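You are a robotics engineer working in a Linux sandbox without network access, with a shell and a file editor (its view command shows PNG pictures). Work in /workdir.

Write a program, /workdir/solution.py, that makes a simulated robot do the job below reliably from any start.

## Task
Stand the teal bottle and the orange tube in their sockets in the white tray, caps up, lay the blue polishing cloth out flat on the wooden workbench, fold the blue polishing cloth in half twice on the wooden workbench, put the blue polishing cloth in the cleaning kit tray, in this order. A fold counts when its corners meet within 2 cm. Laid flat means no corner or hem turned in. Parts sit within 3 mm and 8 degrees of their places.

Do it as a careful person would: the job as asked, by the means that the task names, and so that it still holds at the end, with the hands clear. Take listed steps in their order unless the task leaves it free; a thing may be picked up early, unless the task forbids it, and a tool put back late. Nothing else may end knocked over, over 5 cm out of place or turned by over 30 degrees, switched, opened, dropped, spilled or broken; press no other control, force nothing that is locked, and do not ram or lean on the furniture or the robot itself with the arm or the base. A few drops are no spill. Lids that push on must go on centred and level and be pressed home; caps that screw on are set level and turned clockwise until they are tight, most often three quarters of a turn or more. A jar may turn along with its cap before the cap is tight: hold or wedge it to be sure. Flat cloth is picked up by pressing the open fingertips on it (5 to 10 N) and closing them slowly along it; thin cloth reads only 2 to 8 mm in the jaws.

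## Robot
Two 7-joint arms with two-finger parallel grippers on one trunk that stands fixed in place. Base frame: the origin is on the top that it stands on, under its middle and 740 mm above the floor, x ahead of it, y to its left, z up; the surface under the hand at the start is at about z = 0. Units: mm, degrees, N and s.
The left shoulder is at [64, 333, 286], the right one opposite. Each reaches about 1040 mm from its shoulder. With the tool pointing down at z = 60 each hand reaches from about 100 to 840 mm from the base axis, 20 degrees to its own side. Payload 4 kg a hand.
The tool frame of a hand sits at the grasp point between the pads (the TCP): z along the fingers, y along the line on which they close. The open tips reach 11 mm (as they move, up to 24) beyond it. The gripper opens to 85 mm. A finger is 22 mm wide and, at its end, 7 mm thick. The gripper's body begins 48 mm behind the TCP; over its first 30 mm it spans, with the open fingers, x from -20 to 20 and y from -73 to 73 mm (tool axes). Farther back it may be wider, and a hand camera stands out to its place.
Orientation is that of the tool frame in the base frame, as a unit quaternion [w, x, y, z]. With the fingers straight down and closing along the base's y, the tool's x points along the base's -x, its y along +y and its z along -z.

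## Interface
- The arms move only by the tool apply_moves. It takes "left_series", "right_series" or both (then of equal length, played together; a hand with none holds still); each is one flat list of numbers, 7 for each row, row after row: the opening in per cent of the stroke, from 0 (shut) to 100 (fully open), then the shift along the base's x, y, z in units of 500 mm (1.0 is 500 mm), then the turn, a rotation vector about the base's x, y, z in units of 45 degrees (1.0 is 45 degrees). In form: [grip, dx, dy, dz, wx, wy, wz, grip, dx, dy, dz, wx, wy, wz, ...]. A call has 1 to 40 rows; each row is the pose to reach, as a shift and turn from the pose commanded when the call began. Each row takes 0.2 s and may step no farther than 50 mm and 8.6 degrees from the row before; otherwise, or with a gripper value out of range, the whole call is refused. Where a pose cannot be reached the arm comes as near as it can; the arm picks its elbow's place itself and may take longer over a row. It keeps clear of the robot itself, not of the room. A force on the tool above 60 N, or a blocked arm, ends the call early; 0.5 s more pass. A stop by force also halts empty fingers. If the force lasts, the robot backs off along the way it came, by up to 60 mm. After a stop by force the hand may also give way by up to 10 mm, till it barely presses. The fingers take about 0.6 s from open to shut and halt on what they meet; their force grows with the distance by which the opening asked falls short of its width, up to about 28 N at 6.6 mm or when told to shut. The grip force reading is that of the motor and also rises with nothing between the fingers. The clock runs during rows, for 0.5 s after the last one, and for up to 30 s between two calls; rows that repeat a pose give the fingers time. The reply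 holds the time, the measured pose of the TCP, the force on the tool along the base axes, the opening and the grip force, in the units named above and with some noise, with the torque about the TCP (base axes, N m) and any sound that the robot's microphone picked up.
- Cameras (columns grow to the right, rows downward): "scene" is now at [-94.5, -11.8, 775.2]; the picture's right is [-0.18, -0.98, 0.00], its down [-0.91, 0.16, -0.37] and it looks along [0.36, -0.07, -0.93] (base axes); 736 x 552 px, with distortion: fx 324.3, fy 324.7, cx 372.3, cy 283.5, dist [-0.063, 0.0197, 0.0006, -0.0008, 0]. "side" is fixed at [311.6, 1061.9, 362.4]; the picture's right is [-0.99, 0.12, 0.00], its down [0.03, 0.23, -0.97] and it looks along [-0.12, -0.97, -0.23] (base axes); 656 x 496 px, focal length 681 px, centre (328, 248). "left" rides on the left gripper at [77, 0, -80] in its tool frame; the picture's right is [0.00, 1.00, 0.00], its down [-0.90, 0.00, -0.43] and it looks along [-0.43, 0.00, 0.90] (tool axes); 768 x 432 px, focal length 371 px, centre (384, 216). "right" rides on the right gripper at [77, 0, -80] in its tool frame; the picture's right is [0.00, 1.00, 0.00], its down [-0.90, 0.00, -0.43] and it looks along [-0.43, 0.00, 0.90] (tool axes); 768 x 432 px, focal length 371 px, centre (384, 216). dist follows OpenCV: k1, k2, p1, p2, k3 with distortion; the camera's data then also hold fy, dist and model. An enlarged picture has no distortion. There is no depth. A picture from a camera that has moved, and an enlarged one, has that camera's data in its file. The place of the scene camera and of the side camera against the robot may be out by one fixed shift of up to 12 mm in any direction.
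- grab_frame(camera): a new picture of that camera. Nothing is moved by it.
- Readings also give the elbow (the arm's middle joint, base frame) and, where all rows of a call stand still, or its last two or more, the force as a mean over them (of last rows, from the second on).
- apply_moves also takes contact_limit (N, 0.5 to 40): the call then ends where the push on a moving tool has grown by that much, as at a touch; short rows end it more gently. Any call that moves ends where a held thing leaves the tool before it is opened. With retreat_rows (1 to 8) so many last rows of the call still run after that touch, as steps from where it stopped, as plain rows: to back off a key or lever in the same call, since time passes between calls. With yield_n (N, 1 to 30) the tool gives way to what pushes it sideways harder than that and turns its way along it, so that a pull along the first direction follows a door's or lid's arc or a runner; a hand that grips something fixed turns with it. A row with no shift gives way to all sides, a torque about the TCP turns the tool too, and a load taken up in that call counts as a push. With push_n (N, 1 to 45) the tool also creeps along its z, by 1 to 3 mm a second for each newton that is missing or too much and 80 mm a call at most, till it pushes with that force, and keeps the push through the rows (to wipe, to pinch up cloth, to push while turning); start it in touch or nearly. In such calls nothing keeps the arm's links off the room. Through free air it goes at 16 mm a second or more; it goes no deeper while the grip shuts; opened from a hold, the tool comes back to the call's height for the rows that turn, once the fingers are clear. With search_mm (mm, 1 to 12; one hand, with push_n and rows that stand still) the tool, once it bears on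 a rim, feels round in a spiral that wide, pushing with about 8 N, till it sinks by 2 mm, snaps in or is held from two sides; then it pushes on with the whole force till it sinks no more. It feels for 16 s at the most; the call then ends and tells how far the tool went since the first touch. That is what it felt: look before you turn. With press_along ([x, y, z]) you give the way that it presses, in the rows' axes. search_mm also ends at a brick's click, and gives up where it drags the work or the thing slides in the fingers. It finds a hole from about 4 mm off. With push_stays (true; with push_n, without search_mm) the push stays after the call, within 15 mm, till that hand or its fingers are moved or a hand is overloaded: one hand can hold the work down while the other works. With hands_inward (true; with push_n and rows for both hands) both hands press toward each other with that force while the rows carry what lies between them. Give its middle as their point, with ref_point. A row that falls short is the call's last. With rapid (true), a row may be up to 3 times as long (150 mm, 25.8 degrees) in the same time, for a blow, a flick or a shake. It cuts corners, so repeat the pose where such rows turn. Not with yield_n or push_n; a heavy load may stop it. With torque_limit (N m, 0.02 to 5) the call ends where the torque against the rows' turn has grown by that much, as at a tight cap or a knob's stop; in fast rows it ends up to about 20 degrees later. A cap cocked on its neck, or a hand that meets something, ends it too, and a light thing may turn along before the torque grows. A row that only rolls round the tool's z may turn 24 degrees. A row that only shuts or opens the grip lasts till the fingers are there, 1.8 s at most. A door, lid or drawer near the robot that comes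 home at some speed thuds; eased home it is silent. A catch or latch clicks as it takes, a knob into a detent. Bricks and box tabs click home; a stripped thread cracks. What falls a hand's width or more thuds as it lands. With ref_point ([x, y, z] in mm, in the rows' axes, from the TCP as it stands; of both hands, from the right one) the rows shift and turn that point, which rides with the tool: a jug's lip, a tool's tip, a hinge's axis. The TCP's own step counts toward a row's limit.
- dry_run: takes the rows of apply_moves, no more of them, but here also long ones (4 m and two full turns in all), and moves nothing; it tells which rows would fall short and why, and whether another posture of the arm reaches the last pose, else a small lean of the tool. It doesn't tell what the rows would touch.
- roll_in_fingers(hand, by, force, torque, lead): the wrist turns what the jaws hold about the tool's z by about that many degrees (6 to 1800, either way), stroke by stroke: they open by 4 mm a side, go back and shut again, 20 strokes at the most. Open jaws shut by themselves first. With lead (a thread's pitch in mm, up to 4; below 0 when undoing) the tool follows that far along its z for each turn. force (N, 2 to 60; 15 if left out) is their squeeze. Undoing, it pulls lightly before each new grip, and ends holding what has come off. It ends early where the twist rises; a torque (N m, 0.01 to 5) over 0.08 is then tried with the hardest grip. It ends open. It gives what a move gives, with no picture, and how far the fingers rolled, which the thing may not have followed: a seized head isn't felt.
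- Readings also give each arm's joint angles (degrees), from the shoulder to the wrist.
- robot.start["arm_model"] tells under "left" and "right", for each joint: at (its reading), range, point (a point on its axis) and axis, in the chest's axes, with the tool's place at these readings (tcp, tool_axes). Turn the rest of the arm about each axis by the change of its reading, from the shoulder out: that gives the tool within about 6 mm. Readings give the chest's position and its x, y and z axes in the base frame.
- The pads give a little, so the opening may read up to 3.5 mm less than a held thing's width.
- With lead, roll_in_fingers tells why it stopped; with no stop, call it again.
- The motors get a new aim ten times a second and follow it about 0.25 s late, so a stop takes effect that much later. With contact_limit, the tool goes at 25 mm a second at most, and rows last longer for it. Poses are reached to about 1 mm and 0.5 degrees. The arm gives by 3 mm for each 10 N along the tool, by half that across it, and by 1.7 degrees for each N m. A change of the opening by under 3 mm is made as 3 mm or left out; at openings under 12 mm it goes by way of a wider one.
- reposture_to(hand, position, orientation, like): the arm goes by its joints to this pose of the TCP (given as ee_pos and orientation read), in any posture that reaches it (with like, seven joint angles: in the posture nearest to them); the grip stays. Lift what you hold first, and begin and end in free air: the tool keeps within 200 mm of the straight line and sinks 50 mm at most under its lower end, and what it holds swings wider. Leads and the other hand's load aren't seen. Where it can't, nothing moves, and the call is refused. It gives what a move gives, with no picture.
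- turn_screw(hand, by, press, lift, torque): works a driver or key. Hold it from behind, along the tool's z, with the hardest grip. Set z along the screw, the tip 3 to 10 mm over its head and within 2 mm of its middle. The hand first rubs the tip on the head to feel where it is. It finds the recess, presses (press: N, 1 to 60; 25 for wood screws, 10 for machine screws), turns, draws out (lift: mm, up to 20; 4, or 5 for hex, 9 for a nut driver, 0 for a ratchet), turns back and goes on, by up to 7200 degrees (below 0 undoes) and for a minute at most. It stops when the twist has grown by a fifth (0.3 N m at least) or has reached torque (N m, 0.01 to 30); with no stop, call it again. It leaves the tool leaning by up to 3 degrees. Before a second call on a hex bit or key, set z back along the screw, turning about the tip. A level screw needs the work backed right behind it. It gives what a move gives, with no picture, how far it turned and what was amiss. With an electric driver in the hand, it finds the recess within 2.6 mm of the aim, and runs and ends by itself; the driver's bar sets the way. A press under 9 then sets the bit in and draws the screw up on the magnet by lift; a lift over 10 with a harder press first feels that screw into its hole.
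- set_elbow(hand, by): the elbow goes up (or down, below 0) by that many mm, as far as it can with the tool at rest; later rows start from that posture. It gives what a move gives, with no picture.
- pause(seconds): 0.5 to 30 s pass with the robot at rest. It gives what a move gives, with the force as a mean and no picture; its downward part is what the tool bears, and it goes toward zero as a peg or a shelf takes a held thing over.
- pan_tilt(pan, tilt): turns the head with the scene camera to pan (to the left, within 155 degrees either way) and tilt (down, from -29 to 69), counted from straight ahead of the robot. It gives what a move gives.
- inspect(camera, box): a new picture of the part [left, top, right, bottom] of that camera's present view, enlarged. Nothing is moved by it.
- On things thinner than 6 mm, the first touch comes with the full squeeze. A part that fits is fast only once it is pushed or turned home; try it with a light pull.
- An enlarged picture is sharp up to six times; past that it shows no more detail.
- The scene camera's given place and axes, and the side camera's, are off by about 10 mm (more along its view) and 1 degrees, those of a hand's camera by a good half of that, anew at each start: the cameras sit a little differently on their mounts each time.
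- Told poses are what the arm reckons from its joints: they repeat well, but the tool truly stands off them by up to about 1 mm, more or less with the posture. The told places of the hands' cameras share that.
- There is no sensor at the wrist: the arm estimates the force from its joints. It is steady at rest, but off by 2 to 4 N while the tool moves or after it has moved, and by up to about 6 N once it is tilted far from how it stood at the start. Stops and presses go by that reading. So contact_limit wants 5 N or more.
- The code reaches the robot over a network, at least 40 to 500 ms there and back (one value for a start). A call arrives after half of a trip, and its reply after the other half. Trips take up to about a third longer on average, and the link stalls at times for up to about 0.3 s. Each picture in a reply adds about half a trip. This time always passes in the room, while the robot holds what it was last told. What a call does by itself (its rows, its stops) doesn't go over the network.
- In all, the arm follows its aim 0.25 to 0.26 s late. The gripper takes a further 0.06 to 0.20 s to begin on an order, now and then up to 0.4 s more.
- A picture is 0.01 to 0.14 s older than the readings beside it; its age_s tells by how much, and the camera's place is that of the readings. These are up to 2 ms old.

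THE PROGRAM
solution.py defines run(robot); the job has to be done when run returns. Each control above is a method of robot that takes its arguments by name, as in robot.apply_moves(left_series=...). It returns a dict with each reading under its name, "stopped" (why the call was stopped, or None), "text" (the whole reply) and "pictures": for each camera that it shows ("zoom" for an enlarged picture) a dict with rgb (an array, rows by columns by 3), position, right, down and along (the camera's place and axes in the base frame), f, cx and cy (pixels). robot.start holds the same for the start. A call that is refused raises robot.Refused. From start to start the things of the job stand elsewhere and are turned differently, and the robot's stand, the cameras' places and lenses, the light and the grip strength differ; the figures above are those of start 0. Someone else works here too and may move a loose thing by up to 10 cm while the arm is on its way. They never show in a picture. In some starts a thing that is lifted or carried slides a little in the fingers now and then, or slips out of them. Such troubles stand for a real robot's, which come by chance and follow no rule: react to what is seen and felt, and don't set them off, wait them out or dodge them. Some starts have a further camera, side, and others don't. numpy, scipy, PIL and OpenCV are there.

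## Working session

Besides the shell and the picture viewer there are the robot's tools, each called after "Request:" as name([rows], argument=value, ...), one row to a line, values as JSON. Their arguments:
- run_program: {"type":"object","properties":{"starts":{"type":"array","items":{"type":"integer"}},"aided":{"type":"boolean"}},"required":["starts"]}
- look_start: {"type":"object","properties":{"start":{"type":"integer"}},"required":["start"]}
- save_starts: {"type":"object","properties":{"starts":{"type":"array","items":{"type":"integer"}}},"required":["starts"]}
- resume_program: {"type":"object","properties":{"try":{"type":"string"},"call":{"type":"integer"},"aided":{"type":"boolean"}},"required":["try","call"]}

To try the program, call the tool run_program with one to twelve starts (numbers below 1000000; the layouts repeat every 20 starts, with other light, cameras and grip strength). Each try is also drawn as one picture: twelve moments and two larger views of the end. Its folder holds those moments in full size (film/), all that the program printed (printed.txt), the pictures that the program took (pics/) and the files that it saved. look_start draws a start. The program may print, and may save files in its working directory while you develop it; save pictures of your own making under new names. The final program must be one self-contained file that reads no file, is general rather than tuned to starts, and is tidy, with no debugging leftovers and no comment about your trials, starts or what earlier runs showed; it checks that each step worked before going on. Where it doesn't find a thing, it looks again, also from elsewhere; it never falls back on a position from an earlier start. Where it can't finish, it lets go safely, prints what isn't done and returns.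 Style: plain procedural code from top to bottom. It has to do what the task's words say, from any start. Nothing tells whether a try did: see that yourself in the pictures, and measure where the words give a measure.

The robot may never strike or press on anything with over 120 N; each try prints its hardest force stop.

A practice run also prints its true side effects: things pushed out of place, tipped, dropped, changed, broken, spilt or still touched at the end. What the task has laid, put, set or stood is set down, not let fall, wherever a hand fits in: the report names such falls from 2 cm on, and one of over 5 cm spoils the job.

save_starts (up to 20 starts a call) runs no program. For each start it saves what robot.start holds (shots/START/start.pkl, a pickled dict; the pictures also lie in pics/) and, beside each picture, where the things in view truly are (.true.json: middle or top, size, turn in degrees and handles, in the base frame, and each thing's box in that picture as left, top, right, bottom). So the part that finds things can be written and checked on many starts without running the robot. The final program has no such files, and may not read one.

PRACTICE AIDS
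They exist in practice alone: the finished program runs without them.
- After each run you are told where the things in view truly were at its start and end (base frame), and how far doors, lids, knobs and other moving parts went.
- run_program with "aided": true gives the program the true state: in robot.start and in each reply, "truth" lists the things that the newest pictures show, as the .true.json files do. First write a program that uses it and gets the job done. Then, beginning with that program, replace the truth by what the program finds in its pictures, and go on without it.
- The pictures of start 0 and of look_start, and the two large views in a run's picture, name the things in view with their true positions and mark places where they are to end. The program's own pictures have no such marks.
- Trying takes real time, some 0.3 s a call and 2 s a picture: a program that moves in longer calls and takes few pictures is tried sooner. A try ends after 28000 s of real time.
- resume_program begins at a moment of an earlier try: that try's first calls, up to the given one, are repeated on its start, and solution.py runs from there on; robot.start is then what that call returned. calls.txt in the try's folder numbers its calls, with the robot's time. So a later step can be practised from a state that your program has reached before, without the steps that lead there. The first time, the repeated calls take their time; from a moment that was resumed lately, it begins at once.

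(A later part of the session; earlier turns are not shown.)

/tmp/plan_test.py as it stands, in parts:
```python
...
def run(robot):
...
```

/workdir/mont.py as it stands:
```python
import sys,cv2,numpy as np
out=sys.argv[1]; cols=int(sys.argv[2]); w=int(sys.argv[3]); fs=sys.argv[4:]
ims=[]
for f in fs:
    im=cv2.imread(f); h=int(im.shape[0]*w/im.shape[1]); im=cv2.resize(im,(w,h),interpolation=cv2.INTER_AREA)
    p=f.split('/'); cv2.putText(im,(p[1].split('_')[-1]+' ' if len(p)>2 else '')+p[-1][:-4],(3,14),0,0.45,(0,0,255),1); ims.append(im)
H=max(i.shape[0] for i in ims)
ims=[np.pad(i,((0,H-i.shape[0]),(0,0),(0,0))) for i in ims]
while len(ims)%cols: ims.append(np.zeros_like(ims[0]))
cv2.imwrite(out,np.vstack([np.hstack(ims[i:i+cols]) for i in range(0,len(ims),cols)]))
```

Request:
run_program(starts=[41,42,45,46,48,49,50,51,52,56,57,58], aided=true)

```text
start 41: the program ran to its end; ended at 161 s after 84 calls; force stops 0; side effects: none; picture: runs/042_start41/film.png
truly, at the start (base frame, mm): teal mist bottle middle [442.0, -202.0, 16.0], turned -94.0 degrees; orange swab tube middle [330.0, -205.0, 9.0], turned 0.0 degrees; blue polishing cloth middle [364.0, 90.0, 16.0], its own corners [[296.0, 162.0, 13.0], [351.0, 89.0, 1.0], [385.0, -76.0, 1.0], [431.0, 176.0, 1.0]], 36% lying open; wooden workbench top [339.0, -135.0, 0.0], turned 90.0 degrees; cleaning kit tray top [340.0, -353.0, 4.0], turned 90.0 degrees; cleaning kit tray middle [340.0, -385.0, 15.0], turned -90.0 degrees
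truly, at the end (base frame, mm): teal mist bottle middle [438.0, -231.0, 16.0], turned 84.0 degrees; orange swab tube middle [310.0, -205.0, 9.0], turned -178.0 degrees; blue polishing cloth middle [348.0, -323.0, 17.0], its own corners [[428.0, -386.0, 6.0], [343.0, -200.0, 6.0], [413.0, -334.0, 7.0], [396.0, -386.0, 5.0]], 26% lying open; wooden workbench top [339.0, -135.0, 0.0], turned 90.0 degrees; cleaning kit tray top [340.0, -353.0, 4.0], turned 90.0 degrees; cleaning kit tray middle [340.0, -385.0, 15.0], turned -90.0 degrees; purple t-shirt middle [469.0, -717.0, 44.0], its own corners (two of the hem, then the upper outer ends) [[562.0, -709.0, 4.0], [458.0, -736.0, 2.0], [549.0, -589.0, 12.0], [537.0, -777.0, 1.0]], the middle of its top edge [358.0, -686.0, 4.0], 12% lying open
V {}
shape [287. 292. 291. 291.] 11 wall 742
flat 292 196 1 285 -96 6 566 -110 2 569 176 1 sides 278 292 281 286 open 0.97 top 12.0
pinched far-near L -2 (125 127) R -2 (125 127)
shape [300. 147. 290. 147.] 8 wall 742
half L -2 -8 1 R -3 -9 0 at 479 183 479 -109
held [3.0, 4.6]
laid x 2 0 -2 -7 y 36 0 -8 26 z 15 1 1 21 = 44 / 46 t100
released x 3 0 -1 -5 y 24 0 -8 17 z 19 1 1 14 = 32 / 36 t106
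pinned x 3 0 -1 -5 y 25 0 -8 17 z 19 1 1 14 = 33 / 37 t108
shape [156. 147. 150. 148.] 7 wall 742
quarters x 4 0 -1 -2 y 7 0 -8 8 z 15 1 1 12 = 16 / 21 t121
held [11.8, 7.6]
Tpinched x 1 0 -1 -3 y 14 0 -8 8 z 10 0 2 11 = 22 / 23 t140
Thang x 10 0 10 7 y -85 0 -90 -98 z 126 1 73 97 = 98 / 151 t145
Tlaid x 61 0 61 38 y -185 0 -160 -194 z 18 29 5 5 = 197 / 199 t149
reach 150
False
in tray x 85 0 70 53 y -186 0 -134 -186 z 6 6 7 5 = 204 / 204 t160

start 42: the program ran to its end; ended at 202 s after 84 calls; force stops 0; side effects: none; picture: runs/042_start42/film.png
truly, at the start (base frame, mm): teal mist bottle middle [444.0, -187.0, 16.0], turned -95.0 degrees; orange swab tube middle [330.0, -205.0, 9.0], turned 0.0 degrees; blue polishing cloth middle [364.0, 90.0, 16.0], its own corners [[296.0, 162.0, 13.0], [351.0, 89.0, 1.0], [385.0, -77.0, 1.0], [431.0, 175.0, 1.0]], 36% lying open; wooden workbench top [339.0, -135.0, 0.0], turned 90.0 degrees; cleaning kit tray top [340.0, -354.0, 4.0], turned 90.0 degrees
truly, at the end (base frame, mm): teal mist bottle middle [434.0, -231.0, 16.0], turned 77.0 degrees; orange swab tube middle [330.0, -205.0, 9.0], turned 0.0 degrees; blue polishing cloth middle [339.0, -343.0, 11.0], its own corners [[417.0, -383.0, 20.0], [366.0, -296.0, 5.0], [410.0, -403.0, 5.0], [410.0, -403.0, 9.0]], 22% lying open; wooden workbench top [339.0, -135.0, 0.0], turned 90.0 degrees; cleaning kit tray top [340.0, -353.0, 4.0], turned 90.0 degrees; cleaning kit tray middle [340.0, -385.0, 15.0], turned -90.0 degrees; purple t-shirt middle [468.0, -718.0, 44.0], its own corners (two of the hem, then the upper outer ends) [[562.0, -710.0, 4.0], [458.0, -737.0, 2.0], [549.0, -589.0, 12.0], [537.0, -777.0, 1.0]], the middle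 of its top edge [358.0, -686.0, 4.0], 12% lying open
V {}
shape [287. 286. 287. 292.] 19 wall 742
flat 307 211 4 281 -82 5 565 -109 9 577 174 1 sides 273 294 285 283 open 0.97 top 14.0
pinched far-near L -1 (124 126) R -5 (123 129)
shape [298. 145. 291. 146.] 7 wall 742
half L -2 -11 1 R -4 -9 6 at 477 187 479 -107
held [3.5, 2.4]
laid x 0 0 -3 -3 y 26 0 -7 5 z 15 1 7 30 = 33 / 34 t137
released x -5 0 -2 -7 y 15 0 -8 -10 z 18 1 4 7 = 25 / 27 t145
pinned x -3 0 -2 -6 y 15 0 -8 -10 z 17 1 5 7 = 25 / 27 t148
shape [151. 148. 148. 145.] 3 wall 742
quarters x -6 0 -2 -6 y -7 0 -8 -10 z 14 1 4 6 = 11 / 15 t163
held [4.3, 4.1]
Tpinched x -6 0 -1 -8 y 26 0 -9 -8 z 15 1 5 15 = 35 / 36 t179
Thang x 21 0 19 13 y 7 0 -1 -10 z 126 54 77 86 = 22 / 75 t184
Tlaid x 28 0 20 18 y -58 0 -94 -93 z 21 5 5 12 = 96 / 96 t188
reach 99
shape [157. 164. 110. 123.] 14 wall 742
False
in tray x 51 0 44 44 y -87 0 -107 -107 z 20 5 5 9 = 115 / 115 t201

start 45: the program ran to its end; ended at 174 s after 86 calls; force stops 0; side effects: none; picture: runs/042_start45/film.png
truly, at the start (base frame, mm): teal mist bottle middle [422.0, -195.0, 16.0], turned -93.0 degrees; orange swab tube middle [330.0, -205.0, 9.0], turned 0.0 degrees; blue polishing cloth middle [364.0, 90.0, 16.0], its own corners [[296.0, 162.0, 13.0], [351.0, 89.0, 1.0], [385.0, -76.0, 1.0], [431.0, 176.0, 1.0]], 36% lying open; wooden workbench top [339.0, -135.0, 0.0], turned 90.0 degrees; cleaning kit tray top [340.0, -353.0, 4.0], turned 90.0 degrees; cleaning kit tray middle [340.0, -385.0, 15.0], turned -90.0 degrees
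truly, at the end (base frame, mm): teal mist bottle middle [421.0, -216.0, 16.0], turned -97.0 degrees; orange swab tube middle [330.0, -205.0, 9.0], turned 0.0 degrees; blue polishing cloth middle [345.0, -348.0, 13.0], its own corners [[422.0, -396.0, 6.0], [403.0, -325.0, 5.0], [413.0, -337.0, 5.0], [419.0, -396.0, 5.0]], 22% lying open; wooden workbench top [339.0, -135.0, 0.0], turned 90.0 degrees; cleaning kit tray top [340.0, -353.0, 4.0], turned 90.0 degrees; cleaning kit tray middle [340.0, -385.0, 15.0], turned -90.0 degrees; purple t-shirt middle [469.0, -717.0, 44.0], its own corners (two of the hem, then the upper outer ends) [[562.0, -709.0, 4.0], [458.0, -736.0, 2.0], [549.0, -589.0, 12.0], [537.0, -777.0, 1.0]], the middle of its top edge [358.0, -686.0, 4.0], 12% lying open
V {}
shape [288. 287. 288. 294.] 10 wall 744
flat 298 206 5 280 -86 1 565 -107 8 570 177 2 sides 274 293 286 284 open 0.97 top 15.0
pinched far-near L -5 (122 128) R -8 (122 131)
shape [298. 145. 293. 147.] 7 wall 744
half L -2 -10 1 R -5 -8 6 at 477 186 479 -106
held [2.8, 10.4]
chewed [2.8, 10.8]
chewed [2.8, 10.4]
chewed [2.8, 10.0]
laid x 2 0 -3 -3 y 30 0 -7 8 z 18 1 7 33 = 37 / 38 t115
released x 2 0 -4 0 y 24 0 -8 0 z 17 1 6 7 = 32 / 34 t120
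pinned x 3 0 -3 0 y 23 0 -8 1 z 18 1 6 7 = 31 / 33 t122
shape [154. 148. 147. 148.] 7 wall 744
quarters x 4 0 -2 0 y 2 0 -8 0 z 15 1 1 6 = 11 / 18 t135
held [9.6, 8.4]
Tpinched x 3 0 0 1 y 5 0 -7 6 z 3 1 2 2 = 13 / 13 t154
Thang x 0 0 2 -1 y -9 0 -6 -4 z 110 88 90 105 = 9 / 23 t159
Tlaid x 3 0 7 -1 y -45 0 -19 -44 z 5 5 5 5 = 45 / 45 t162
reach 84
shape [129. 149. 120. 146.] 5 wall 744
True
in tray x 19 0 10 16 y -71 0 -12 -71 z 6 5 5 5 = 73 / 73 t174

start 46: the program ran to its end; ended at 196 s after 86 calls; force stops 0; side effects: none; picture: runs/042_start46/film.png
truly, at the start (base frame, mm): teal mist bottle middle [459.0, -197.0, 16.0], turned -87.0 degrees; orange swab tube middle [330.0, -205.0, 9.0], turned 0.0 degrees; blue polishing cloth middle [364.0, 90.0, 16.0], its own corners [[296.0, 162.0, 13.0], [351.0, 89.0, 1.0], [385.0, -76.0, 1.0], [431.0, 176.0, 1.0]], 36% lying open; wooden workbench top [339.0, -135.0, 0.0], turned 90.0 degrees; cleaning kit tray top [340.0, -353.0, 4.0], turned 90.0 degrees; cleaning kit tray middle [340.0, -385.0, 15.0], turned -90.0 degrees
truly, at the end (base frame, mm): teal mist bottle middle [457.0, -232.0, 16.0], turned -93.0 degrees; orange swab tube middle [330.0, -205.0, 9.0], turned 0.0 degrees; blue polishing cloth middle [343.0, -338.0, 11.0], its own corners [[425.0, -366.0, 7.0], [391.0, -344.0, 5.0], [426.0, -375.0, 5.0], [424.0, -368.0, 6.0]], 23% lying open; wooden workbench top [339.0, -135.0, 0.0], turned 90.0 degrees; cleaning kit tray top [340.0, -353.0, 4.0], turned 90.0 degrees; cleaning kit tray middle [340.0, -385.0, 15.0], turned -90.0 degrees; purple t-shirt middle [469.0, -717.0, 44.0], its own corners (two of the hem, then the upper outer ends) [[562.0, -709.0, 4.0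], [458.0, -736.0, 2.0], [549.0, -589.0, 12.0], [537.0, -777.0, 1.0]], the middle of its top edge [358.0, -686.0, 4.0], 12% lying open
V {'rim': 14}
shape [290. 292. 286. 288.] 12 wall 746
flat 297 197 1 287 -92 6 571 -109 1 572 174 2 sides 276 289 285 283 open 0.97 top 15.0
pinched far-near L -6 (122 128) R -1 (127 128)
shape [300. 145. 292. 146.] 8 wall 746
half L -5 -10 1 R 0 -7 0 at 478 188 478 -103
held [3.1, 10.3]
chewed [3.1, 10.1]
chewed [3.1, 10.3]
chewed [3.1, 10.3]
laid x 5 0 1 -6 y 30 0 -7 21 z 15 1 1 20 = 37 / 39 t126
released x 6 0 0 -3 y 24 0 -8 15 z 15 1 1 12 = 32 / 35 t132
pinned x 6 0 0 -3 y 25 0 -8 15 z 16 1 1 13 = 33 / 36 t134
shape [157. 149. 142. 148.] 7 wall 746
quarters x 4 0 1 1 y 6 0 -9 5 z 13 1 1 11 = 15 / 19 t151
held [6.5, 4.8]
Tpinched x 12 0 5 4 y 10 0 -4 10 z 3 0 1 1 = 15 / 15 t171
Thang x 10 0 1 2 y 1 0 -8 1 z 126 111 113 124 = 12 / 18 t177
Tlaid x 21 0 13 13 y -6 0 -19 -5 z 9 5 5 7 = 23 / 23 t181
reach 101
shape [133. 149. 128. 144.] 12 wall 746
True
in tray x 34 0 35 33 y -22 0 -31 -24 z 7 5 5 6 = 46 / 46 t195

start 48: the program ran to its end; ended at 167 s after 81 calls; force stops 0; side effects: none; picture: runs/042_start48/film.png
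truly, at the start (base frame, mm): teal mist bottle middle [463.0, -199.0, 16.0], turned -87.0 degrees; orange swab tube middle [330.0, -205.0, 9.0], turned 0.0 degrees; blue polishing cloth middle [364.0, 90.0, 16.0], its own corners [[296.0, 162.0, 13.0], [351.0, 89.0, 1.0], [385.0, -76.0, 1.0], [431.0, 176.0, 1.0]], 36% lying open; wooden workbench top [339.0, -135.0, 0.0], turned 90.0 degrees; cleaning kit tray top [340.0, -353.0, 4.0], turned 90.0 degrees; cleaning kit tray middle [340.0, -385.0, 15.0], turned -90.0 degrees
truly, at the end (base frame, mm): teal mist bottle middle [463.0, -234.0, 16.0], turned -90.0 degrees; orange swab tube middle [330.0, -205.0, 9.0], turned 0.0 degrees; blue polishing cloth middle [343.0, -359.0, 10.0], its own corners [[408.0, -408.0, 7.0], [405.0, -419.0, 5.0], [403.0, -420.0, 5.0], [404.0, -424.0, 8.0]], 22% lying open; wooden workbench top [339.0, -135.0, 0.0], turned 90.0 degrees; cleaning kit tray top [340.0, -353.0, 4.0], turned 90.0 degrees; cleaning kit tray middle [340.0, -385.0, 15.0], turned -90.0 degrees; purple t-shirt middle [469.0, -717.0, 44.0], its own corners (two of the hem, then the upper outer ends) [[562.0, -709.0, 4.0], [458.0, -736.0, 2.0], [549.0, -589.0, 12.0], [537.0, -777.0, 1.0]], the middle of its top edge [358.0, -686.0, 4.0], 12% lying open
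V {'rim': 14, 'spread': 0}
shape [287. 289. 290. 291.] 12 wall 746
flat 298 203 1 283 -90 5 569 -97 1 571 177 2 sides 274 293 286 274 open 0.96 top 15.0
pinched far-near L 0 (124 125) R -1 (126 128)
shape [301. 145. 288. 148.] 10 wall 746
half L -1 -10 -5 R -1 -3 0 at 476 185 478 -108
held [3.6, 3.3]
laid x 0 0 0 1 y 20 0 -3 7 z 21 1 1 31 = 23 / 31 t114
released x 0 0 -1 0 y 1 0 -9 -5 z 16 1 1 12 = 10 / 18 t119
pinned x -1 0 -1 -1 y 1 0 -10 -6 z 16 1 1 12 = 11 / 18 t121
shape [151. 148. 148. 149.] 6 wall 746
quarters x 0 0 -2 0 y -6 0 -10 -7 z 8 1 1 8 = 10 / 10 t134
held [5.6, 5.3]
Tpinched x 3 0 0 2 y 14 0 -5 0 z 2 0 1 4 = 19 / 19 t148
Thang x 4 0 -1 0 y 1 0 -3 -11 z 117 97 98 105 = 12 / 20 t153
Tlaid x 4 0 -2 1 y 16 0 -2 -1 z 7 5 5 8 = 18 / 19 t156
reach 80
shape [136. 150. 120. 143.] 4 wall 746
True
in tray x 3 0 -2 -1 y 11 0 -1 -5 z 7 5 5 8 = 16 / 16 t166

start 49: the program ran to its end; ended at 184 s after 83 calls; force stops 0; side effects: none; picture: runs/042_start49/film.png
truly, at the start (base frame, mm): teal mist bottle middle [476.0, -201.0, 16.0], turned -79.0 degrees; orange swab tube middle [330.0, -205.0, 9.0], turned 0.0 degrees; blue polishing cloth middle [364.0, 90.0, 16.0], its own corners [[296.0, 162.0, 13.0], [351.0, 89.0, 1.0], [385.0, -76.0, 1.0], [431.0, 176.0, 1.0]], 36% lying open; wooden workbench top [339.0, -135.0, 0.0], turned 90.0 degrees; cleaning kit tray top [340.0, -353.0, 4.0], turned 90.0 degrees; cleaning kit tray middle [340.0, -385.0, 15.0], turned -90.0 degrees
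truly, at the end (base frame, mm): teal mist bottle middle [481.0, -230.0, 16.0], turned 95.0 degrees; orange swab tube middle [330.0, -205.0, 9.0], turned 0.0 degrees; blue polishing cloth middle [333.0, -339.0, 12.0], its own corners [[427.0, -384.0, 9.0], [356.0, -316.0, 6.0], [404.0, -380.0, 5.0], [410.0, -365.0, 11.0]], 23% lying open; wooden workbench top [339.0, -135.0, 0.0], turned 90.0 degrees; cleaning kit tray top [340.0, -353.0, 4.0], turned 90.0 degrees; cleaning kit tray middle [340.0, -385.0, 15.0], turned -90.0 degrees; purple t-shirt middle [469.0, -717.0, 44.0], its own corners (two of the hem, then the upper outer ends) [[562.0, -709.0, 4.0], [458.0, -736.0, 2.0], [549.0, -589.0, 12.0], [537.0, -777.0, 1.0]], the middle of its top edge [358.0, -686.0, 4.0], 12% lying open
V {'w': 54, 'spread': 42}
shape [285. 286. 288. 292.] 10 wall 744
flat 296 203 2 285 -89 7 567 -106 1 570 179 2 sides 275 292 283 285 open 0.96 top 16.0
pinched far-near L -6 (123 130) R -3 (124 127)
shape [297. 143. 291. 146.] 7 wall 744
half L -4 -9 1 R -4 -9 0 at 480 186 479 -105
held [3.2, 6.8]
chewed [3.2, 3.2]
laid x 12 0 -4 -1 y 35 0 -10 20 z 19 1 1 22 = 47 / 51 t122
released x 14 0 -4 4 y 22 0 -10 10 z 18 1 1 13 = 36 / 40 t128
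pinned x 15 0 -4 4 y 22 0 -10 11 z 18 1 1 13 = 37 / 40 t130
shape [155. 146. 144. 158.] 16 wall 744
quarters x 15 0 -3 5 y 4 0 -11 6 z 13 1 1 10 = 23 / 26 t145
held [4.0, 10.8]
Tpinched x 16 0 -2 3 y 18 0 -10 20 z 2 0 3 2 = 33 / 33 t160
Thang x 71 0 31 50 y 22 0 -3 14 z 113 50 72 95 = 74 / 97 t166
Tlaid x 56 0 31 38 y -62 0 -72 -58 z 5 9 5 6 = 83 / 83 t170
reach 103
False
in tray x 71 0 48 54 y -68 0 -64 -49 z 9 6 5 11 = 98 / 98 t183

start 50: the program ran to its end; ended at 166 s after 82 calls; force stops 0; side effects: none; picture: runs/042_start50/film.png
truly, at the start (base frame, mm): teal mist bottle middle [461.0, -196.0, 16.0], turned -100.0 degrees; orange swab tube middle [330.0, -205.0, 9.0], turned 0.0 degrees; blue polishing cloth middle [364.0, 90.0, 16.0], its own corners [[296.0, 162.0, 13.0], [351.0, 89.0, 1.0], [385.0, -76.0, 1.0], [431.0, 176.0, 1.0]], 36% lying open; wooden workbench top [339.0, -135.0, 0.0], turned 90.0 degrees; cleaning kit tray top [340.0, -353.0, 4.0], turned 90.0 degrees; cleaning kit tray middle [340.0, -385.0, 15.0], turned -90.0 degrees
truly, at the end (base frame, mm): teal mist bottle middle [454.0, -235.0, 16.0], turned 78.0 degrees; orange swab tube middle [330.0, -205.0, 9.0], turned 0.0 degrees; blue polishing cloth middle [345.0, -342.0, 13.0], its own corners [[420.0, -391.0, 18.0], [408.0, -307.0, 5.0], [424.0, -387.0, 5.0], [418.0, -393.0, 8.0]], 22% lying open; wooden workbench top [339.0, -135.0, 0.0], turned 90.0 degrees; cleaning kit tray top [340.0, -353.0, 4.0], turned 90.0 degrees; cleaning kit tray middle [340.0, -385.0, 15.0], turned -90.0 degrees; purple t-shirt middle [469.0, -717.0, 44.0], its own corners (two of the hem, then the upper outer ends) [[562.0, -709.0, 4.0], [458.0, -736.0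, 2.0], [549.0, -589.0, 12.0], [537.0, -777.0, 1.0]], the middle of its top edge [358.0, -686.0, 4.0], 12% lying open
V {'w': 70, 'rim': 20, 'spread': 58}
shape [286. 288. 288. 292.] 17 wall 744
flat 296 203 1 283 -91 4 567 -108 10 569 176 1 sides 274 294 285 284 open 0.97 top 15.0
pinched far-near L -5 (122 128) R -4 (124 128)
shape [297. 146. 288. 146.] 7 wall 744
half L -1 -10 1 R -4 -6 6 at 478 188 479 -107
held [2.4, 3.2]
laid x 2 0 -3 -5 y 28 0 -5 6 z 14 1 7 28 = 33 / 34 t106
released x -13 0 -2 -15 y 4 0 -6 -10 z 20 1 3 7 = 18 / 23 t112
pinned x -12 0 -3 -15 y 4 0 -6 -10 z 20 1 3 6 = 18 / 22 t114
shape [148. 148. 148. 149.] 5 wall 744
quarters x -13 0 -2 -14 y -8 0 -6 -11 z 16 1 3 5 = 17 / 21 t129
held [12.0, 4.8]
Tpinched x -11 0 -3 -10 y -1 0 -3 -1 z 10 0 6 7 = 11 / 14 t144
Thang x -3 0 6 -3 y -11 0 -1 -5 z 100 82 88 91 = 13 / 21 t149
Tlaid x -9 0 -1 -9 y -53 0 -52 -53 z 15 4 5 7 = 53 / 54 t152
reach 96
shape [144. 170. 111. 131.] 13 wall 744
True
in tray x 12 0 16 10 y -84 0 -80 -86 z 18 5 5 8 = 86 / 86 t165

start 51: the program ran to its end; ended at 169 s after 81 calls; force stops 0; side effects: none; picture: runs/042_start51/film.png
truly, at the start (base frame, mm): teal mist bottle middle [469.0, -191.0, 16.0], turned -111.0 degrees; orange swab tube middle [330.0, -205.0, 9.0], turned 0.0 degrees; blue polishing cloth middle [364.0, 90.0, 16.0], its own corners [[296.0, 162.0, 13.0], [351.0, 89.0, 1.0], [385.0, -76.0, 1.0], [431.0, 176.0, 1.0]], 36% lying open; wooden workbench top [339.0, -135.0, 0.0], turned 90.0 degrees; cleaning kit tray top [340.0, -353.0, 4.0], turned 90.0 degrees; cleaning kit tray middle [340.0, -385.0, 15.0], turned -90.0 degrees
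truly, at the end (base frame, mm): teal mist bottle middle [465.0, -237.0, 16.0], turned -100.0 degrees; orange swab tube middle [332.0, -205.0, 9.0], turned 0.0 degrees; blue polishing cloth middle [337.0, -345.0, 16.0], its own corners [[414.0, -414.0, 7.0], [297.0, -331.0, 5.0], [374.0, -361.0, 5.0], [387.0, -366.0, 7.0]], 22% lying open; wooden workbench top [339.0, -135.0, 0.0], turned 90.0 degrees; cleaning kit tray top [340.0, -353.0, 4.0], turned 90.0 degrees; cleaning kit tray middle [340.0, -385.0, 15.0], turned -90.0 degrees; purple t-shirt middle [469.0, -717.0, 44.0], its own corners (two of the hem, then the upper outer ends) [[562.0, -709.0, 4.0], [458.0, -736.0, 2.0], [549.0, -589.0, 12.0], [537.0, -777.0, 1.0]], the middle of its top edge [358.0, -686.0, 4.0], 12% lying open
V {'spread': 0}
shape [285. 285. 285. 292.] 10 wall 742
flat 295 203 3 284 -91 5 568 -107 1 568 178 1 sides 274 294 284 285 open 0.96 top 14.0
pinched far-near L -6 (121 128) R -3 (125 129)
shape [297. 145. 288. 148.] 8 wall 744
half L 0 -10 0 R 1 -8 0 at 475 190 474 -104
held [4.3, 3.6]
laid x 4 0 0 0 y 29 0 -8 6 z 15 1 1 31 = 37 / 39 t118
released x 3 0 2 4 y 7 0 -7 -12 z 23 1 1 11 = 19 / 26 t123
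pinned x 3 0 2 4 y 7 0 -7 -12 z 23 1 1 12 = 19 / 26 t125
shape [150. 146. 152. 153.] 11 wall 742
quarters x 6 0 1 5 y -11 0 -8 -14 z 13 1 1 8 = 14 / 17 t137
held [3.6, 10.0]
Tpinched x 4 0 1 5 y -10 0 -7 -14 z 3 0 1 1 = 14 / 14 t150
Thang x 116 0 56 83 y 23 0 -5 4 z 110 60 54 61 = 118 / 128 t155
Tlaid x 120 0 82 95 y -69 0 -27 -34 z 7 5 4 5 = 138 / 138 t158
reach 79
shape [130. 142. 141. 139.] 8 wall 742
True
in tray x 117 0 77 90 y -83 0 -30 -35 z 7 5 5 7 = 143 / 143 t169

start 52: the program ran to its end; ended at 166 s after 82 calls; force stops 0; side effects: none; picture: runs/042_start52/film.png
truly, at the start (base frame, mm): teal mist bottle middle [436.0, -203.0, 16.0], turned -101.0 degrees; orange swab tube middle [330.0, -205.0, 9.0], turned 0.0 degrees; blue polishing cloth middle [364.0, 90.0, 16.0], its own corners [[296.0, 162.0, 13.0], [351.0, 89.0, 1.0], [385.0, -76.0, 1.0], [431.0, 176.0, 1.0]], 36% lying open; wooden workbench top [339.0, -135.0, 0.0], turned 90.0 degrees; cleaning kit tray top [340.0, -353.0, 4.0], turned 90.0 degrees; cleaning kit tray middle [340.0, -385.0, 15.0], turned -90.0 degrees
truly, at the end (base frame, mm): teal mist bottle middle [430.0, -230.0, 16.0], turned 77.0 degrees; orange swab tube middle [330.0, -205.0, 9.0], turned 0.0 degrees; blue polishing cloth middle [337.0, -342.0, 12.0], its own corners [[415.0, -403.0, 14.0], [357.0, -317.0, 14.0], [382.0, -300.0, 6.0], [406.0, -409.0, 15.0]], 24% lying open; wooden workbench top [339.0, -135.0, 0.0], turned 90.0 degrees; cleaning kit tray top [340.0, -353.0, 4.0], turned 90.0 degrees; cleaning kit tray middle [340.0, -385.0, 15.0], turned -90.0 degrees; purple t-shirt middle [469.0, -717.0, 44.0], its own corners (two of the hem, then the upper outer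 ends) [[562.0, -709.0, 4.0], [458.0, -736.0, 2.0], [549.0, -589.0, 12.0], [537.0, -777.0, 1.0]], the middle of its top edge [358.0, -686.0, 4.0], 12% lying open
V {'rim': 30}
shape [287. 289. 287. 292.] 13 wall 746
flat 296 205 1 282 -87 7 567 -96 1 573 178 1 sides 278 292 285 274 open 0.97 top 15.0
pinched far-near L -6 (123 129) R -1 (126 128)
shape [297. 145. 289. 147.] 11 wall 746
half L -5 -9 1 R -1 -2 0 at 480 189 477 -105
held [6.8, 3.5]
chewed [4.0, 3.5]
laid x 4 0 -1 -8 y 31 0 -1 22 z 20 1 1 25 = 32 / 37 t113
released x -7 0 -1 -12 y 3 0 -9 -3 z 20 1 1 14 = 13 / 23 t118
pinned x -6 0 -1 -12 y 4 0 -9 -3 z 20 1 1 14 = 13 / 23 t119
shape [149. 149. 151. 145.] 4 wall 746
quarters x -4 0 -1 -6 y -12 0 -10 -13 z 13 1 1 10 = 14 / 17 t133
held [4.8, 12.1]
Tpinched x -2 0 0 -5 y -8 0 -9 -11 z 10 0 1 10 = 12 / 15 t146
Thang x 40 0 29 30 y -6 0 10 -2 z 88 26 56 75 = 40 / 74 t149
Tlaid x 44 0 27 35 y -61 0 13 -65 z 12 12 5 13 = 78 / 78 t153
reach 94
shape [163. 155. 114. 139.] 13 wall 746
True
in tray x 58 0 25 49 y -86 0 17 -92 z 14 14 6 15 = 111 / 111 t165

start 56: the program ran to its end; ended at 176 s after 84 calls; force stops 0; side effects: none; picture: runs/042_start56/film.png
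truly, at the start (base frame, mm): teal mist bottle middle [467.0, -196.0, 16.0], turned -96.0 degrees; orange swab tube middle [330.0, -205.0, 9.0], turned 0.0 degrees; blue polishing cloth middle [364.0, 90.0, 16.0], its own corners [[296.0, 162.0, 13.0], [351.0, 89.0, 1.0], [385.0, -77.0, 1.0], [431.0, 175.0, 1.0]], 36% lying open; wooden workbench top [339.0, -135.0, 0.0], turned 90.0 degrees; cleaning kit tray top [340.0, -354.0, 4.0], turned 90.0 degrees
truly, at the end (base frame, mm): teal mist bottle middle [468.0, -235.0, 16.0], turned -92.0 degrees; orange swab tube middle [330.0, -205.0, 9.0], turned 0.0 degrees; blue polishing cloth middle [344.0, -331.0, 10.0], its own corners [[420.0, -372.0, 19.0], [376.0, -380.0, 5.0], [415.0, -400.0, 5.0], [407.0, -378.0, 17.0]], 23% lying open; wooden workbench top [339.0, -135.0, 0.0], turned 90.0 degrees; cleaning kit tray top [340.0, -354.0, 4.0], turned 90.0 degrees; cleaning kit tray middle [340.0, -385.0, 15.0], turned -90.0 degrees; purple t-shirt middle [468.0, -718.0, 44.0], its own corners (two of the hem, then the upper outer ends) [[562.0, -710.0, 4.0], [458.0, -737.0, 2.0], [549.0, -589.0, 12.0], [537.0, -777.0, 1.0]], the middle of its top edge [358.0, -686.0, 4.0], 12% lying open
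V {'s': 1, 'rim': 8, 'lt': 22, 'back': 135, 'end': 55, 'spread': 0}
shape [288. 289. 288. 292.] 9 wall 742
flat 298 201 1 285 -91 7 573 -107 1 576 177 2 sides 279 292 289 284 open 0.97 top 12.0
pinched far-near L 0 (127 126) R 0 (128 128)
shape [301. 146. 292. 148.] 8 wall 740
half L -1 -11 1 R 0 -8 0 at 477 189 478 -102
held [4.1, 8.4]
chewed [4.1, 2.8]
laid x 4 0 -1 -5 y 31 0 -8 21 z 15 1 1 21 = 39 / 41 t118
released x 3 0 -2 -5 y 22 0 -12 10 z 20 1 1 15 = 34 / 39 t123
pinned x 4 0 -2 -4 y 22 0 -12 10 z 20 1 1 15 = 34 / 39 t125
shape [156. 147. 145. 152.] 9 wall 740
quarters x 8 0 -1 -3 y 3 0 -13 5 z 15 1 1 12 = 18 / 23 t139
held [8.4, 10.8]
Tpinched x 7 0 -1 -8 y 12 0 -12 6 z 15 1 1 13 = 25 / 28 t152
Thang x 21 0 17 8 y -38 0 -19 -31 z 72 22 33 60 = 43 / 66 t162
Tlaid x 44 0 39 31 y 10 0 -20 2 z 19 5 5 17 = 45 / 47 t167
reach 81
shape [131. 146. 137. 151.] 8 wall 740
True
in tray x 44 0 39 31 y 8 0 -20 2 z 19 5 5 17 = 44 / 46 t175

start 57: the program ran to its end; ended at 180 s after 87 calls; force stops 0; side effects: none; picture: runs/042_start57/film.png
truly, at the start (base frame, mm): teal mist bottle middle [364.0, -238.0, 16.0], turned -89.0 degrees; orange swab tube middle [280.0, -255.0, 9.0], turned 0.0 degrees; blue polishing cloth middle [314.0, 40.0, 16.0], its own corners [[246.0, 112.0, 13.0], [301.0, 39.0, 1.0], [335.0, -127.0, 1.0], [381.0, 125.0, 1.0]], 36% lying open; wooden workbench top [289.0, -185.0, 0.0], turned 90.0 degrees; cleaning kit tray top [290.0, -404.0, 4.0], turned 90.0 degrees; cleaning kit tray middle [290.0, -435.0, 15.0], turned -90.0 degrees
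truly, at the end (base frame, mm): teal mist bottle middle [364.0, -273.0, 16.0], turned 91.0 degrees; orange swab tube middle [214.0, -258.0, 9.0], turned 4.0 degrees; blue polishing cloth middle [298.0, -339.0, 13.0], its own corners [[365.0, -416.0, 5.0], [374.0, -230.0, 6.0], [379.0, -236.0, 1.0], [345.0, -397.0, 5.0]], 36% lying open; wooden workbench top [289.0, -185.0, 0.0], turned 90.0 degrees; cleaning kit tray top [290.0, -403.0, 4.0], turned 90.0 degrees; cleaning kit tray middle [290.0, -435.0, 15.0], turned -90.0 degrees; purple t-shirt middle [418.0, -768.0, 44.0], its own corners (two of the hem, then the upper outer ends) [[512.0, -760.0, 4.0], [408.0, -787.0, 2.0], [499.0, -639.0, 12.0], [487.0, -827.0, 1.0]], the middle of its top edge [308.0, -736.0, 4.0], 12% lying open
V {'spread': 36}
shape [284. 287. 290. 292.] 9 wall 694
flat 297 189 1 283 -102 6 566 -123 1 569 162 1 sides 273 291 284 285 open 0.96 top 14.0
pinched far-near L -5 (123 128) R -5 (124 129)
shape [297. 145. 288. 147.] 8 wall 694
half L -5 -9 1 R -4 -9 0 at 480 173 478 -119
held [6.3, 9.7]
chewed [4.0, 8.8]
chewed [4.0, 8.4]
chewed [4.0, 8.4]
laid x 5 0 -3 -9 y 29 0 -10 21 z 20 1 1 25 = 39 / 44 t119
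released x 3 0 -3 -5 y 14 0 -10 7 z 21 1 1 15 = 24 / 31 t124
pinned x 3 0 -3 -5 y 14 0 -10 7 z 21 1 1 15 = 24 / 31 t126
shape [149. 147. 149. 151.] 5 wall 694
quarters x 11 0 -2 2 y -5 0 -11 -4 z 11 1 1 10 = 14 / 17 t140
held [12.4, 12.0]
Tpinched x 11 0 -3 -4 y -1 0 -12 -2 z 3 1 2 9 = 17 / 17 t159
Thang x -40 0 6 -55 y -142 0 -8 -142 z 103 7 1 94 = 152 / 176 t163
Tlaid x -10 0 6 -29 y -211 0 -8 -191 z 5 6 1 4 = 211 / 211 t167
reach 166
False
in tray x -9 0 5 -29 y -186 0 -6 -167 z 5 6 1 5 = 186 / 186 t179

start 58: the program ran to its end; ended at 180 s after 86 calls; force stops 0; side effects: none; picture: runs/042_start58/film.png
truly, at the start (base frame, mm): teal mist bottle middle [413.0, -189.0, 16.0], turned -103.0 degrees; orange swab tube middle [330.0, -205.0, 9.0], turned 0.0 degrees; blue polishing cloth middle [364.0, 90.0, 16.0], its own corners [[296.0, 162.0, 13.0], [351.0, 89.0, 1.0], [385.0, -76.0, 1.0], [431.0, 176.0, 1.0]], 36% lying open; wooden workbench top [339.0, -135.0, 0.0], turned 90.0 degrees; cleaning kit tray top [340.0, -353.0, 4.0], turned 90.0 degrees; cleaning kit tray middle [340.0, -385.0, 15.0], turned -90.0 degrees
truly, at the end (base frame, mm): teal mist bottle middle [403.0, -223.0, 16.0], turned 73.0 degrees; orange swab tube middle [330.0, -205.0, 9.0], turned 0.0 degrees; blue polishing cloth middle [335.0, -339.0, 12.0], its own corners [[402.0, -403.0, 19.0], [383.0, -412.0, 5.0], [388.0, -414.0, 5.0], [399.0, -400.0, 15.0]], 21% lying open; wooden workbench top [339.0, -135.0, 0.0], turned 90.0 degrees; cleaning kit tray top [340.0, -353.0, 4.0], turned 90.0 degrees; cleaning kit tray middle [340.0, -385.0, 15.0], turned -90.0 degrees; purple t-shirt middle [469.0, -717.0, 44.0], its own corners (two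 of the hem, then the upper outer ends) [[562.0, -709.0, 4.0], [458.0, -736.0, 2.0], [549.0, -589.0, 12.0], [537.0, -777.0, 1.0]], the middle of its top edge [358.0, -686.0, 4.0], 12% lying open
V {'s': 1, 'rim': 8, 'lt': 22, 'back': 135, 'end': 55}
shape [288. 289. 287. 291.] 11 wall 742
flat 297 198 2 288 -92 7 570 -107 1 571 174 2 sides 275 290 282 281 open 0.97 top 14.0
pinched far-near L -3 (124 127) R 1 (128 126)
shape [300. 144. 291. 148.] 9 wall 742
half L -5 -12 1 R 0 -9 0 at 479 190 478 -101
held [3.7, 10.7]
chewed [3.7, 9.2]
chewed [3.7, 9.2]
chewed [3.7, 8.9]
laid x 6 0 0 -4 y 26 0 -9 20 z 17 1 1 20 = 35 / 38 t121
released x 6 0 -2 0 y 16 0 -13 9 z 18 1 1 15 = 30 / 34 t127
pinned x 6 0 -2 0 y 16 0 -13 9 z 18 1 1 15 = 30 / 34 t129
shape [158. 148. 144. 154.] 11 wall 742
quarters x 7 0 -2 6 y 0 0 -13 -1 z 14 1 1 12 = 15 / 20 t142
held [11.1, 10.0]
Tpinched x 9 0 -2 5 y 8 0 -10 7 z 16 1 1 14 = 21 / 25 t155
Thang x 20 0 7 15 y -29 0 -15 -26 z 66 38 40 62 = 35 / 45 t163
Tlaid x 20 0 6 16 y 14 0 -1 15 z 19 5 5 17 = 24 / 28 t167
reach 93
shape [132. 148. 103. 157.] 12 wall 742
False
in tray x 19 0 5 16 y 9 0 -2 12 z 19 5 5 15 = 21 / 25 t180
```

```bash
cd /workdir
for d in runs/039_start*; do echo "$(basename $d) $(grep -h '^V ' $d/log.txt) $(sed -n '/^quarters/,$p' $d/log.txt | grep -h '^quarters\|^held\|^T\|^in tray\|  T[a-z]' | sed 's/ t[0-9]*$//' | tr '\n' '|' | cut -c1-330)"; done; sed -n '/^def put_away/,$p' runs/039_start41/solution.py | head -50; grep -n "^V = " -A2 runs/039_start41/solution.py
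```

```text
039_start41 V {} quarters x -8 0 4 2 y 25 0 -9 2 z 4 1 1 10 = 36 / 36|held 11.0|in tray x -35 0 -22 -22 y -38 0 -87 -73 z 8 12 5 14 = 89 / 90|
039_start42 V {'lead': 'F', 'high': 110} quarters x -9 0 1 -3 y -17 0 -16 -27 z 23 1 1 4 = 27 / 29|held 7.6|in tray x -35 0 -9 -39 y -19 0 -19 -20 z 21 4 5 9 = 43 / 44|
039_start43 V {'shut': 9} quarters x 5 0 1 -3 y -10 0 -10 -11 z 14 1 1 11 = 11 / 17|held 11.6|True|in tray x 5 0 1 -2 y -9 0 -11 -11 z 16 5 5 14 = 11 / 15|
039_start45 V {'w1': 48} quarters x -12 0 -3 -8 y -16 0 -16 -17 z 16 1 1 5 = 20 / 25|held 8.8|in tray x -5 0 7 2 y -26 0 -13 -18 z 15 11 5 15 = 26 / 26|
039_start46 V {'w1': 48, 'lead': 'F', 'high': 110} quarters x -15 0 -1 -2 y -20 0 -11 -10 z 16 1 1 8 = 25 / 29|held 10.1|in tray x -145 0 -20 -51 y -131 0 109 75 z 11 41 2 1 = 270 / 270|
039_start48 V {'w1': 48, 'shut': 9} quarters x -3 0 2 2 y -18 0 -16 -19 z 18 1 1 4 = 19 / 24|held 8.9|True|in tray x 0 0 9 10 y -32 0 -17 -23 z 10 5 5 9 = 32 / 32|
039_start49 V {'w': 70, 'centre': 54} quarters x 0 0 1 5 y -8 0 -10 -19 z 19 1 1 5 = 19 / 20|held 10.4|in tray x -34 0 23 39 y -244 0 -18 -41 z 18 13 1 34 = 246 / 246|
039_start50 V {'lead': 'F', 'high': 110, 'shut': 9} quarters x 25 0 20 19 y 11 0 -2 5 z 14 1 1 13 = 27 / 30|held 12.4|in tray x -139 0 -10 -27 y -212 0 3 -13 z 10 40 5 1 = 253 / 255|
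039_start51 V {'inset': 22} quarters x -26 0 4 -18 y -26 0 -9 -30 z 17 1 1 5 = 36 / 40|held 3.1|in tray x 26 0 27 28 y -63 0 -34 -66 z 12 8 5 5 = 71 / 71|
039_start52 V {'w1': 48, 'inset': 50} quarters x -5 0 3 -5 y -15 0 -7 -13 z 10 1 1 9 = 15 / 18|held 10.8|in tray x -55 0 -5 19 y -243 0 4 -55 z 5 11 1 25 = 252 / 252|
039_start56 V {} quarters x -3 0 1 2 y -21 0 -13 -25 z 18 1 1 2 = 25 / 27|held 4.8|in tray x 12 0 20 22 y -46 0 -25 -39 z 10 4 5 9 = 47 / 47|
039_start57 V {'w1': 48, 'lead': 'F', 'high': 110, 'inset': 22} quarters x 0 0 7 4 y -11 0 -12 -22 z 17 1 1 4 = 22 / 22|held 13.7|in tray x -127 0 -8 -41 y -183 0 52 58 z 4 21 15 15 = 263 / 263|
def put_away(outline):
    """Pinches up all layers near the open corner, draws the cloth over the tray's rim and spreads the pinch out again."""
    far_left, _, near_right, far_right = quadrilateral(outline)
    along = unit((near_right if V['lead'] == 'H' else far_left) - far_right)
    lead = toward(heading(along) + (90 if V['lead'] == 'H' else -90))
    spot = outermost(outline, far_right, lead, -along) + V['centre'] * along - V['inset'] * lead
    way = -state["tray"]["axis"]
    end = compartment() + (76 - V['inset']) * way + (V['centre'] - 68) * toward(heading(along) - heading(lead) + heading(way))
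    first, last = attitude(heading(lead)), attitude(heading(way))

    def hold(short, z):
        return tip_leg("right", at(end - short * way, z), last, V['shut'])

    carry = [tip_leg("right", at(spot + 15 * lead, V['high']), first, V['shut']), hold(170, V['high']), hold(80, 66), hold(25, 45),
             hold(-3, 30), hold(0, FLOOR + 9)]
    swing({"right": tip_leg("right", at(spot, 120), first, V['w'])}, {"right": [tip_leg("right", at(spot, 0), first)] + carry})
    pinch(outline, {"right": spot}, {"right": first}, V['w'], V['push'], V['shut'])
    print('held', gap("right")) #DBG
    dbg_report('  pinched') #DBG
    travel({"right": carry[:2]}, 110.0)
    dbg_hang() #DBG
    travel({"right": carry[2:]}, 110.0)
    dbg_report('  laid') #DBG
    tip = tip_of("right")
    play({"right": [tip_leg("right", tip, last, opening) for opening in [V['shut']] * 3 + list(np.linspace(12, V['w'], 9))]}, push_n=5)
    travel({"right": [leg("right", at(pose("right")[0], CLEAR))]})
    return compartment()
# ----------------------------------------------------------------- the job

def lies_in_tray():
    """Whether the cloth lies, still folded, within the tray's large compartment."""
    outline = see_cloth(view_from(at(compartment(), 0), -90, -25, 300), 8)
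    if outline is None:
        return False
    along = state["tray"]["axis"]
    reach = np.abs((outline - compartment()) @ np.array([along, [-along[1], along[0]]]).T).max()
    print('reach %d' % reach) #DBG
    return reach < 102 and shape_of(outline) == "quarters"


def do_cloth():
    """Takes the cloth on from shape to shape; from the start again where a step has not given its shape."""
    shapes = ["crumpled", "flat", "half", "quarters"]
    actions = [spread, fold_once, fold_again, put_away]
    place, stage = np.array([380.0, work_middle()]), 0
    for _ in range(V['rounds']):
        outline = overview(place)
        if clear_of_tray(outline) < 10:
            break
        seen = shapes.index(shape_of(outline))
1269:V = dict(twist={'left': -28, 'right': 6}, slant=30, tilt=-25, side=18, short=4, depth=40, rounds=3, skip=('opened', 'laid', 'half held'), cap=260,
1270-         w1=42, i1=14, lead='H', centre=60, inset=35, w=84, push=11, shut=0, high=70)
1271-
```

```bash
cd /workdir; for k in 56 58; do ls runs/042_start$k/pics | grep right.png | tr '\n' ' '; echo; done; ls runs/042_start58/film; python3 - <<'E'
import glob,subprocess
a=[sorted(glob.glob(f'/workdir/runs/042_start{k}/pics/*_right.png')) for k in (56,58)]
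subprocess.run(['python3','mont.py','v/a.png','3','620']+[x[i] for x in a for i in (-4,-3,-1)])
E
```

```text
000_right.png 016_right.png 018_right.png 039_right.png 041_right.png 045_right.png 057_right.png 063_right.png 070_right.png 075_right.png 077_right.png 086_right.png 091_right.png 094_right.png 100_right.png 103_right.png 109_right.png 
000_right.png 016_right.png 018_right.png 038_right.png 040_right.png 044_right.png 056_right.png 061_right.png 071_right.png 076_right.png 078_right.png 087_right.png 090_right.png 094_right.png 100_right.png 102_right.png 110_right.png 
00_0s.png
01_26s.png
02_43s.png
03_55s.png
04_72s.png
05_83s.png
06_100s.png
07_111s.png
08_126s.png
09_143s.png
10_170s.png
11_180s.png
```

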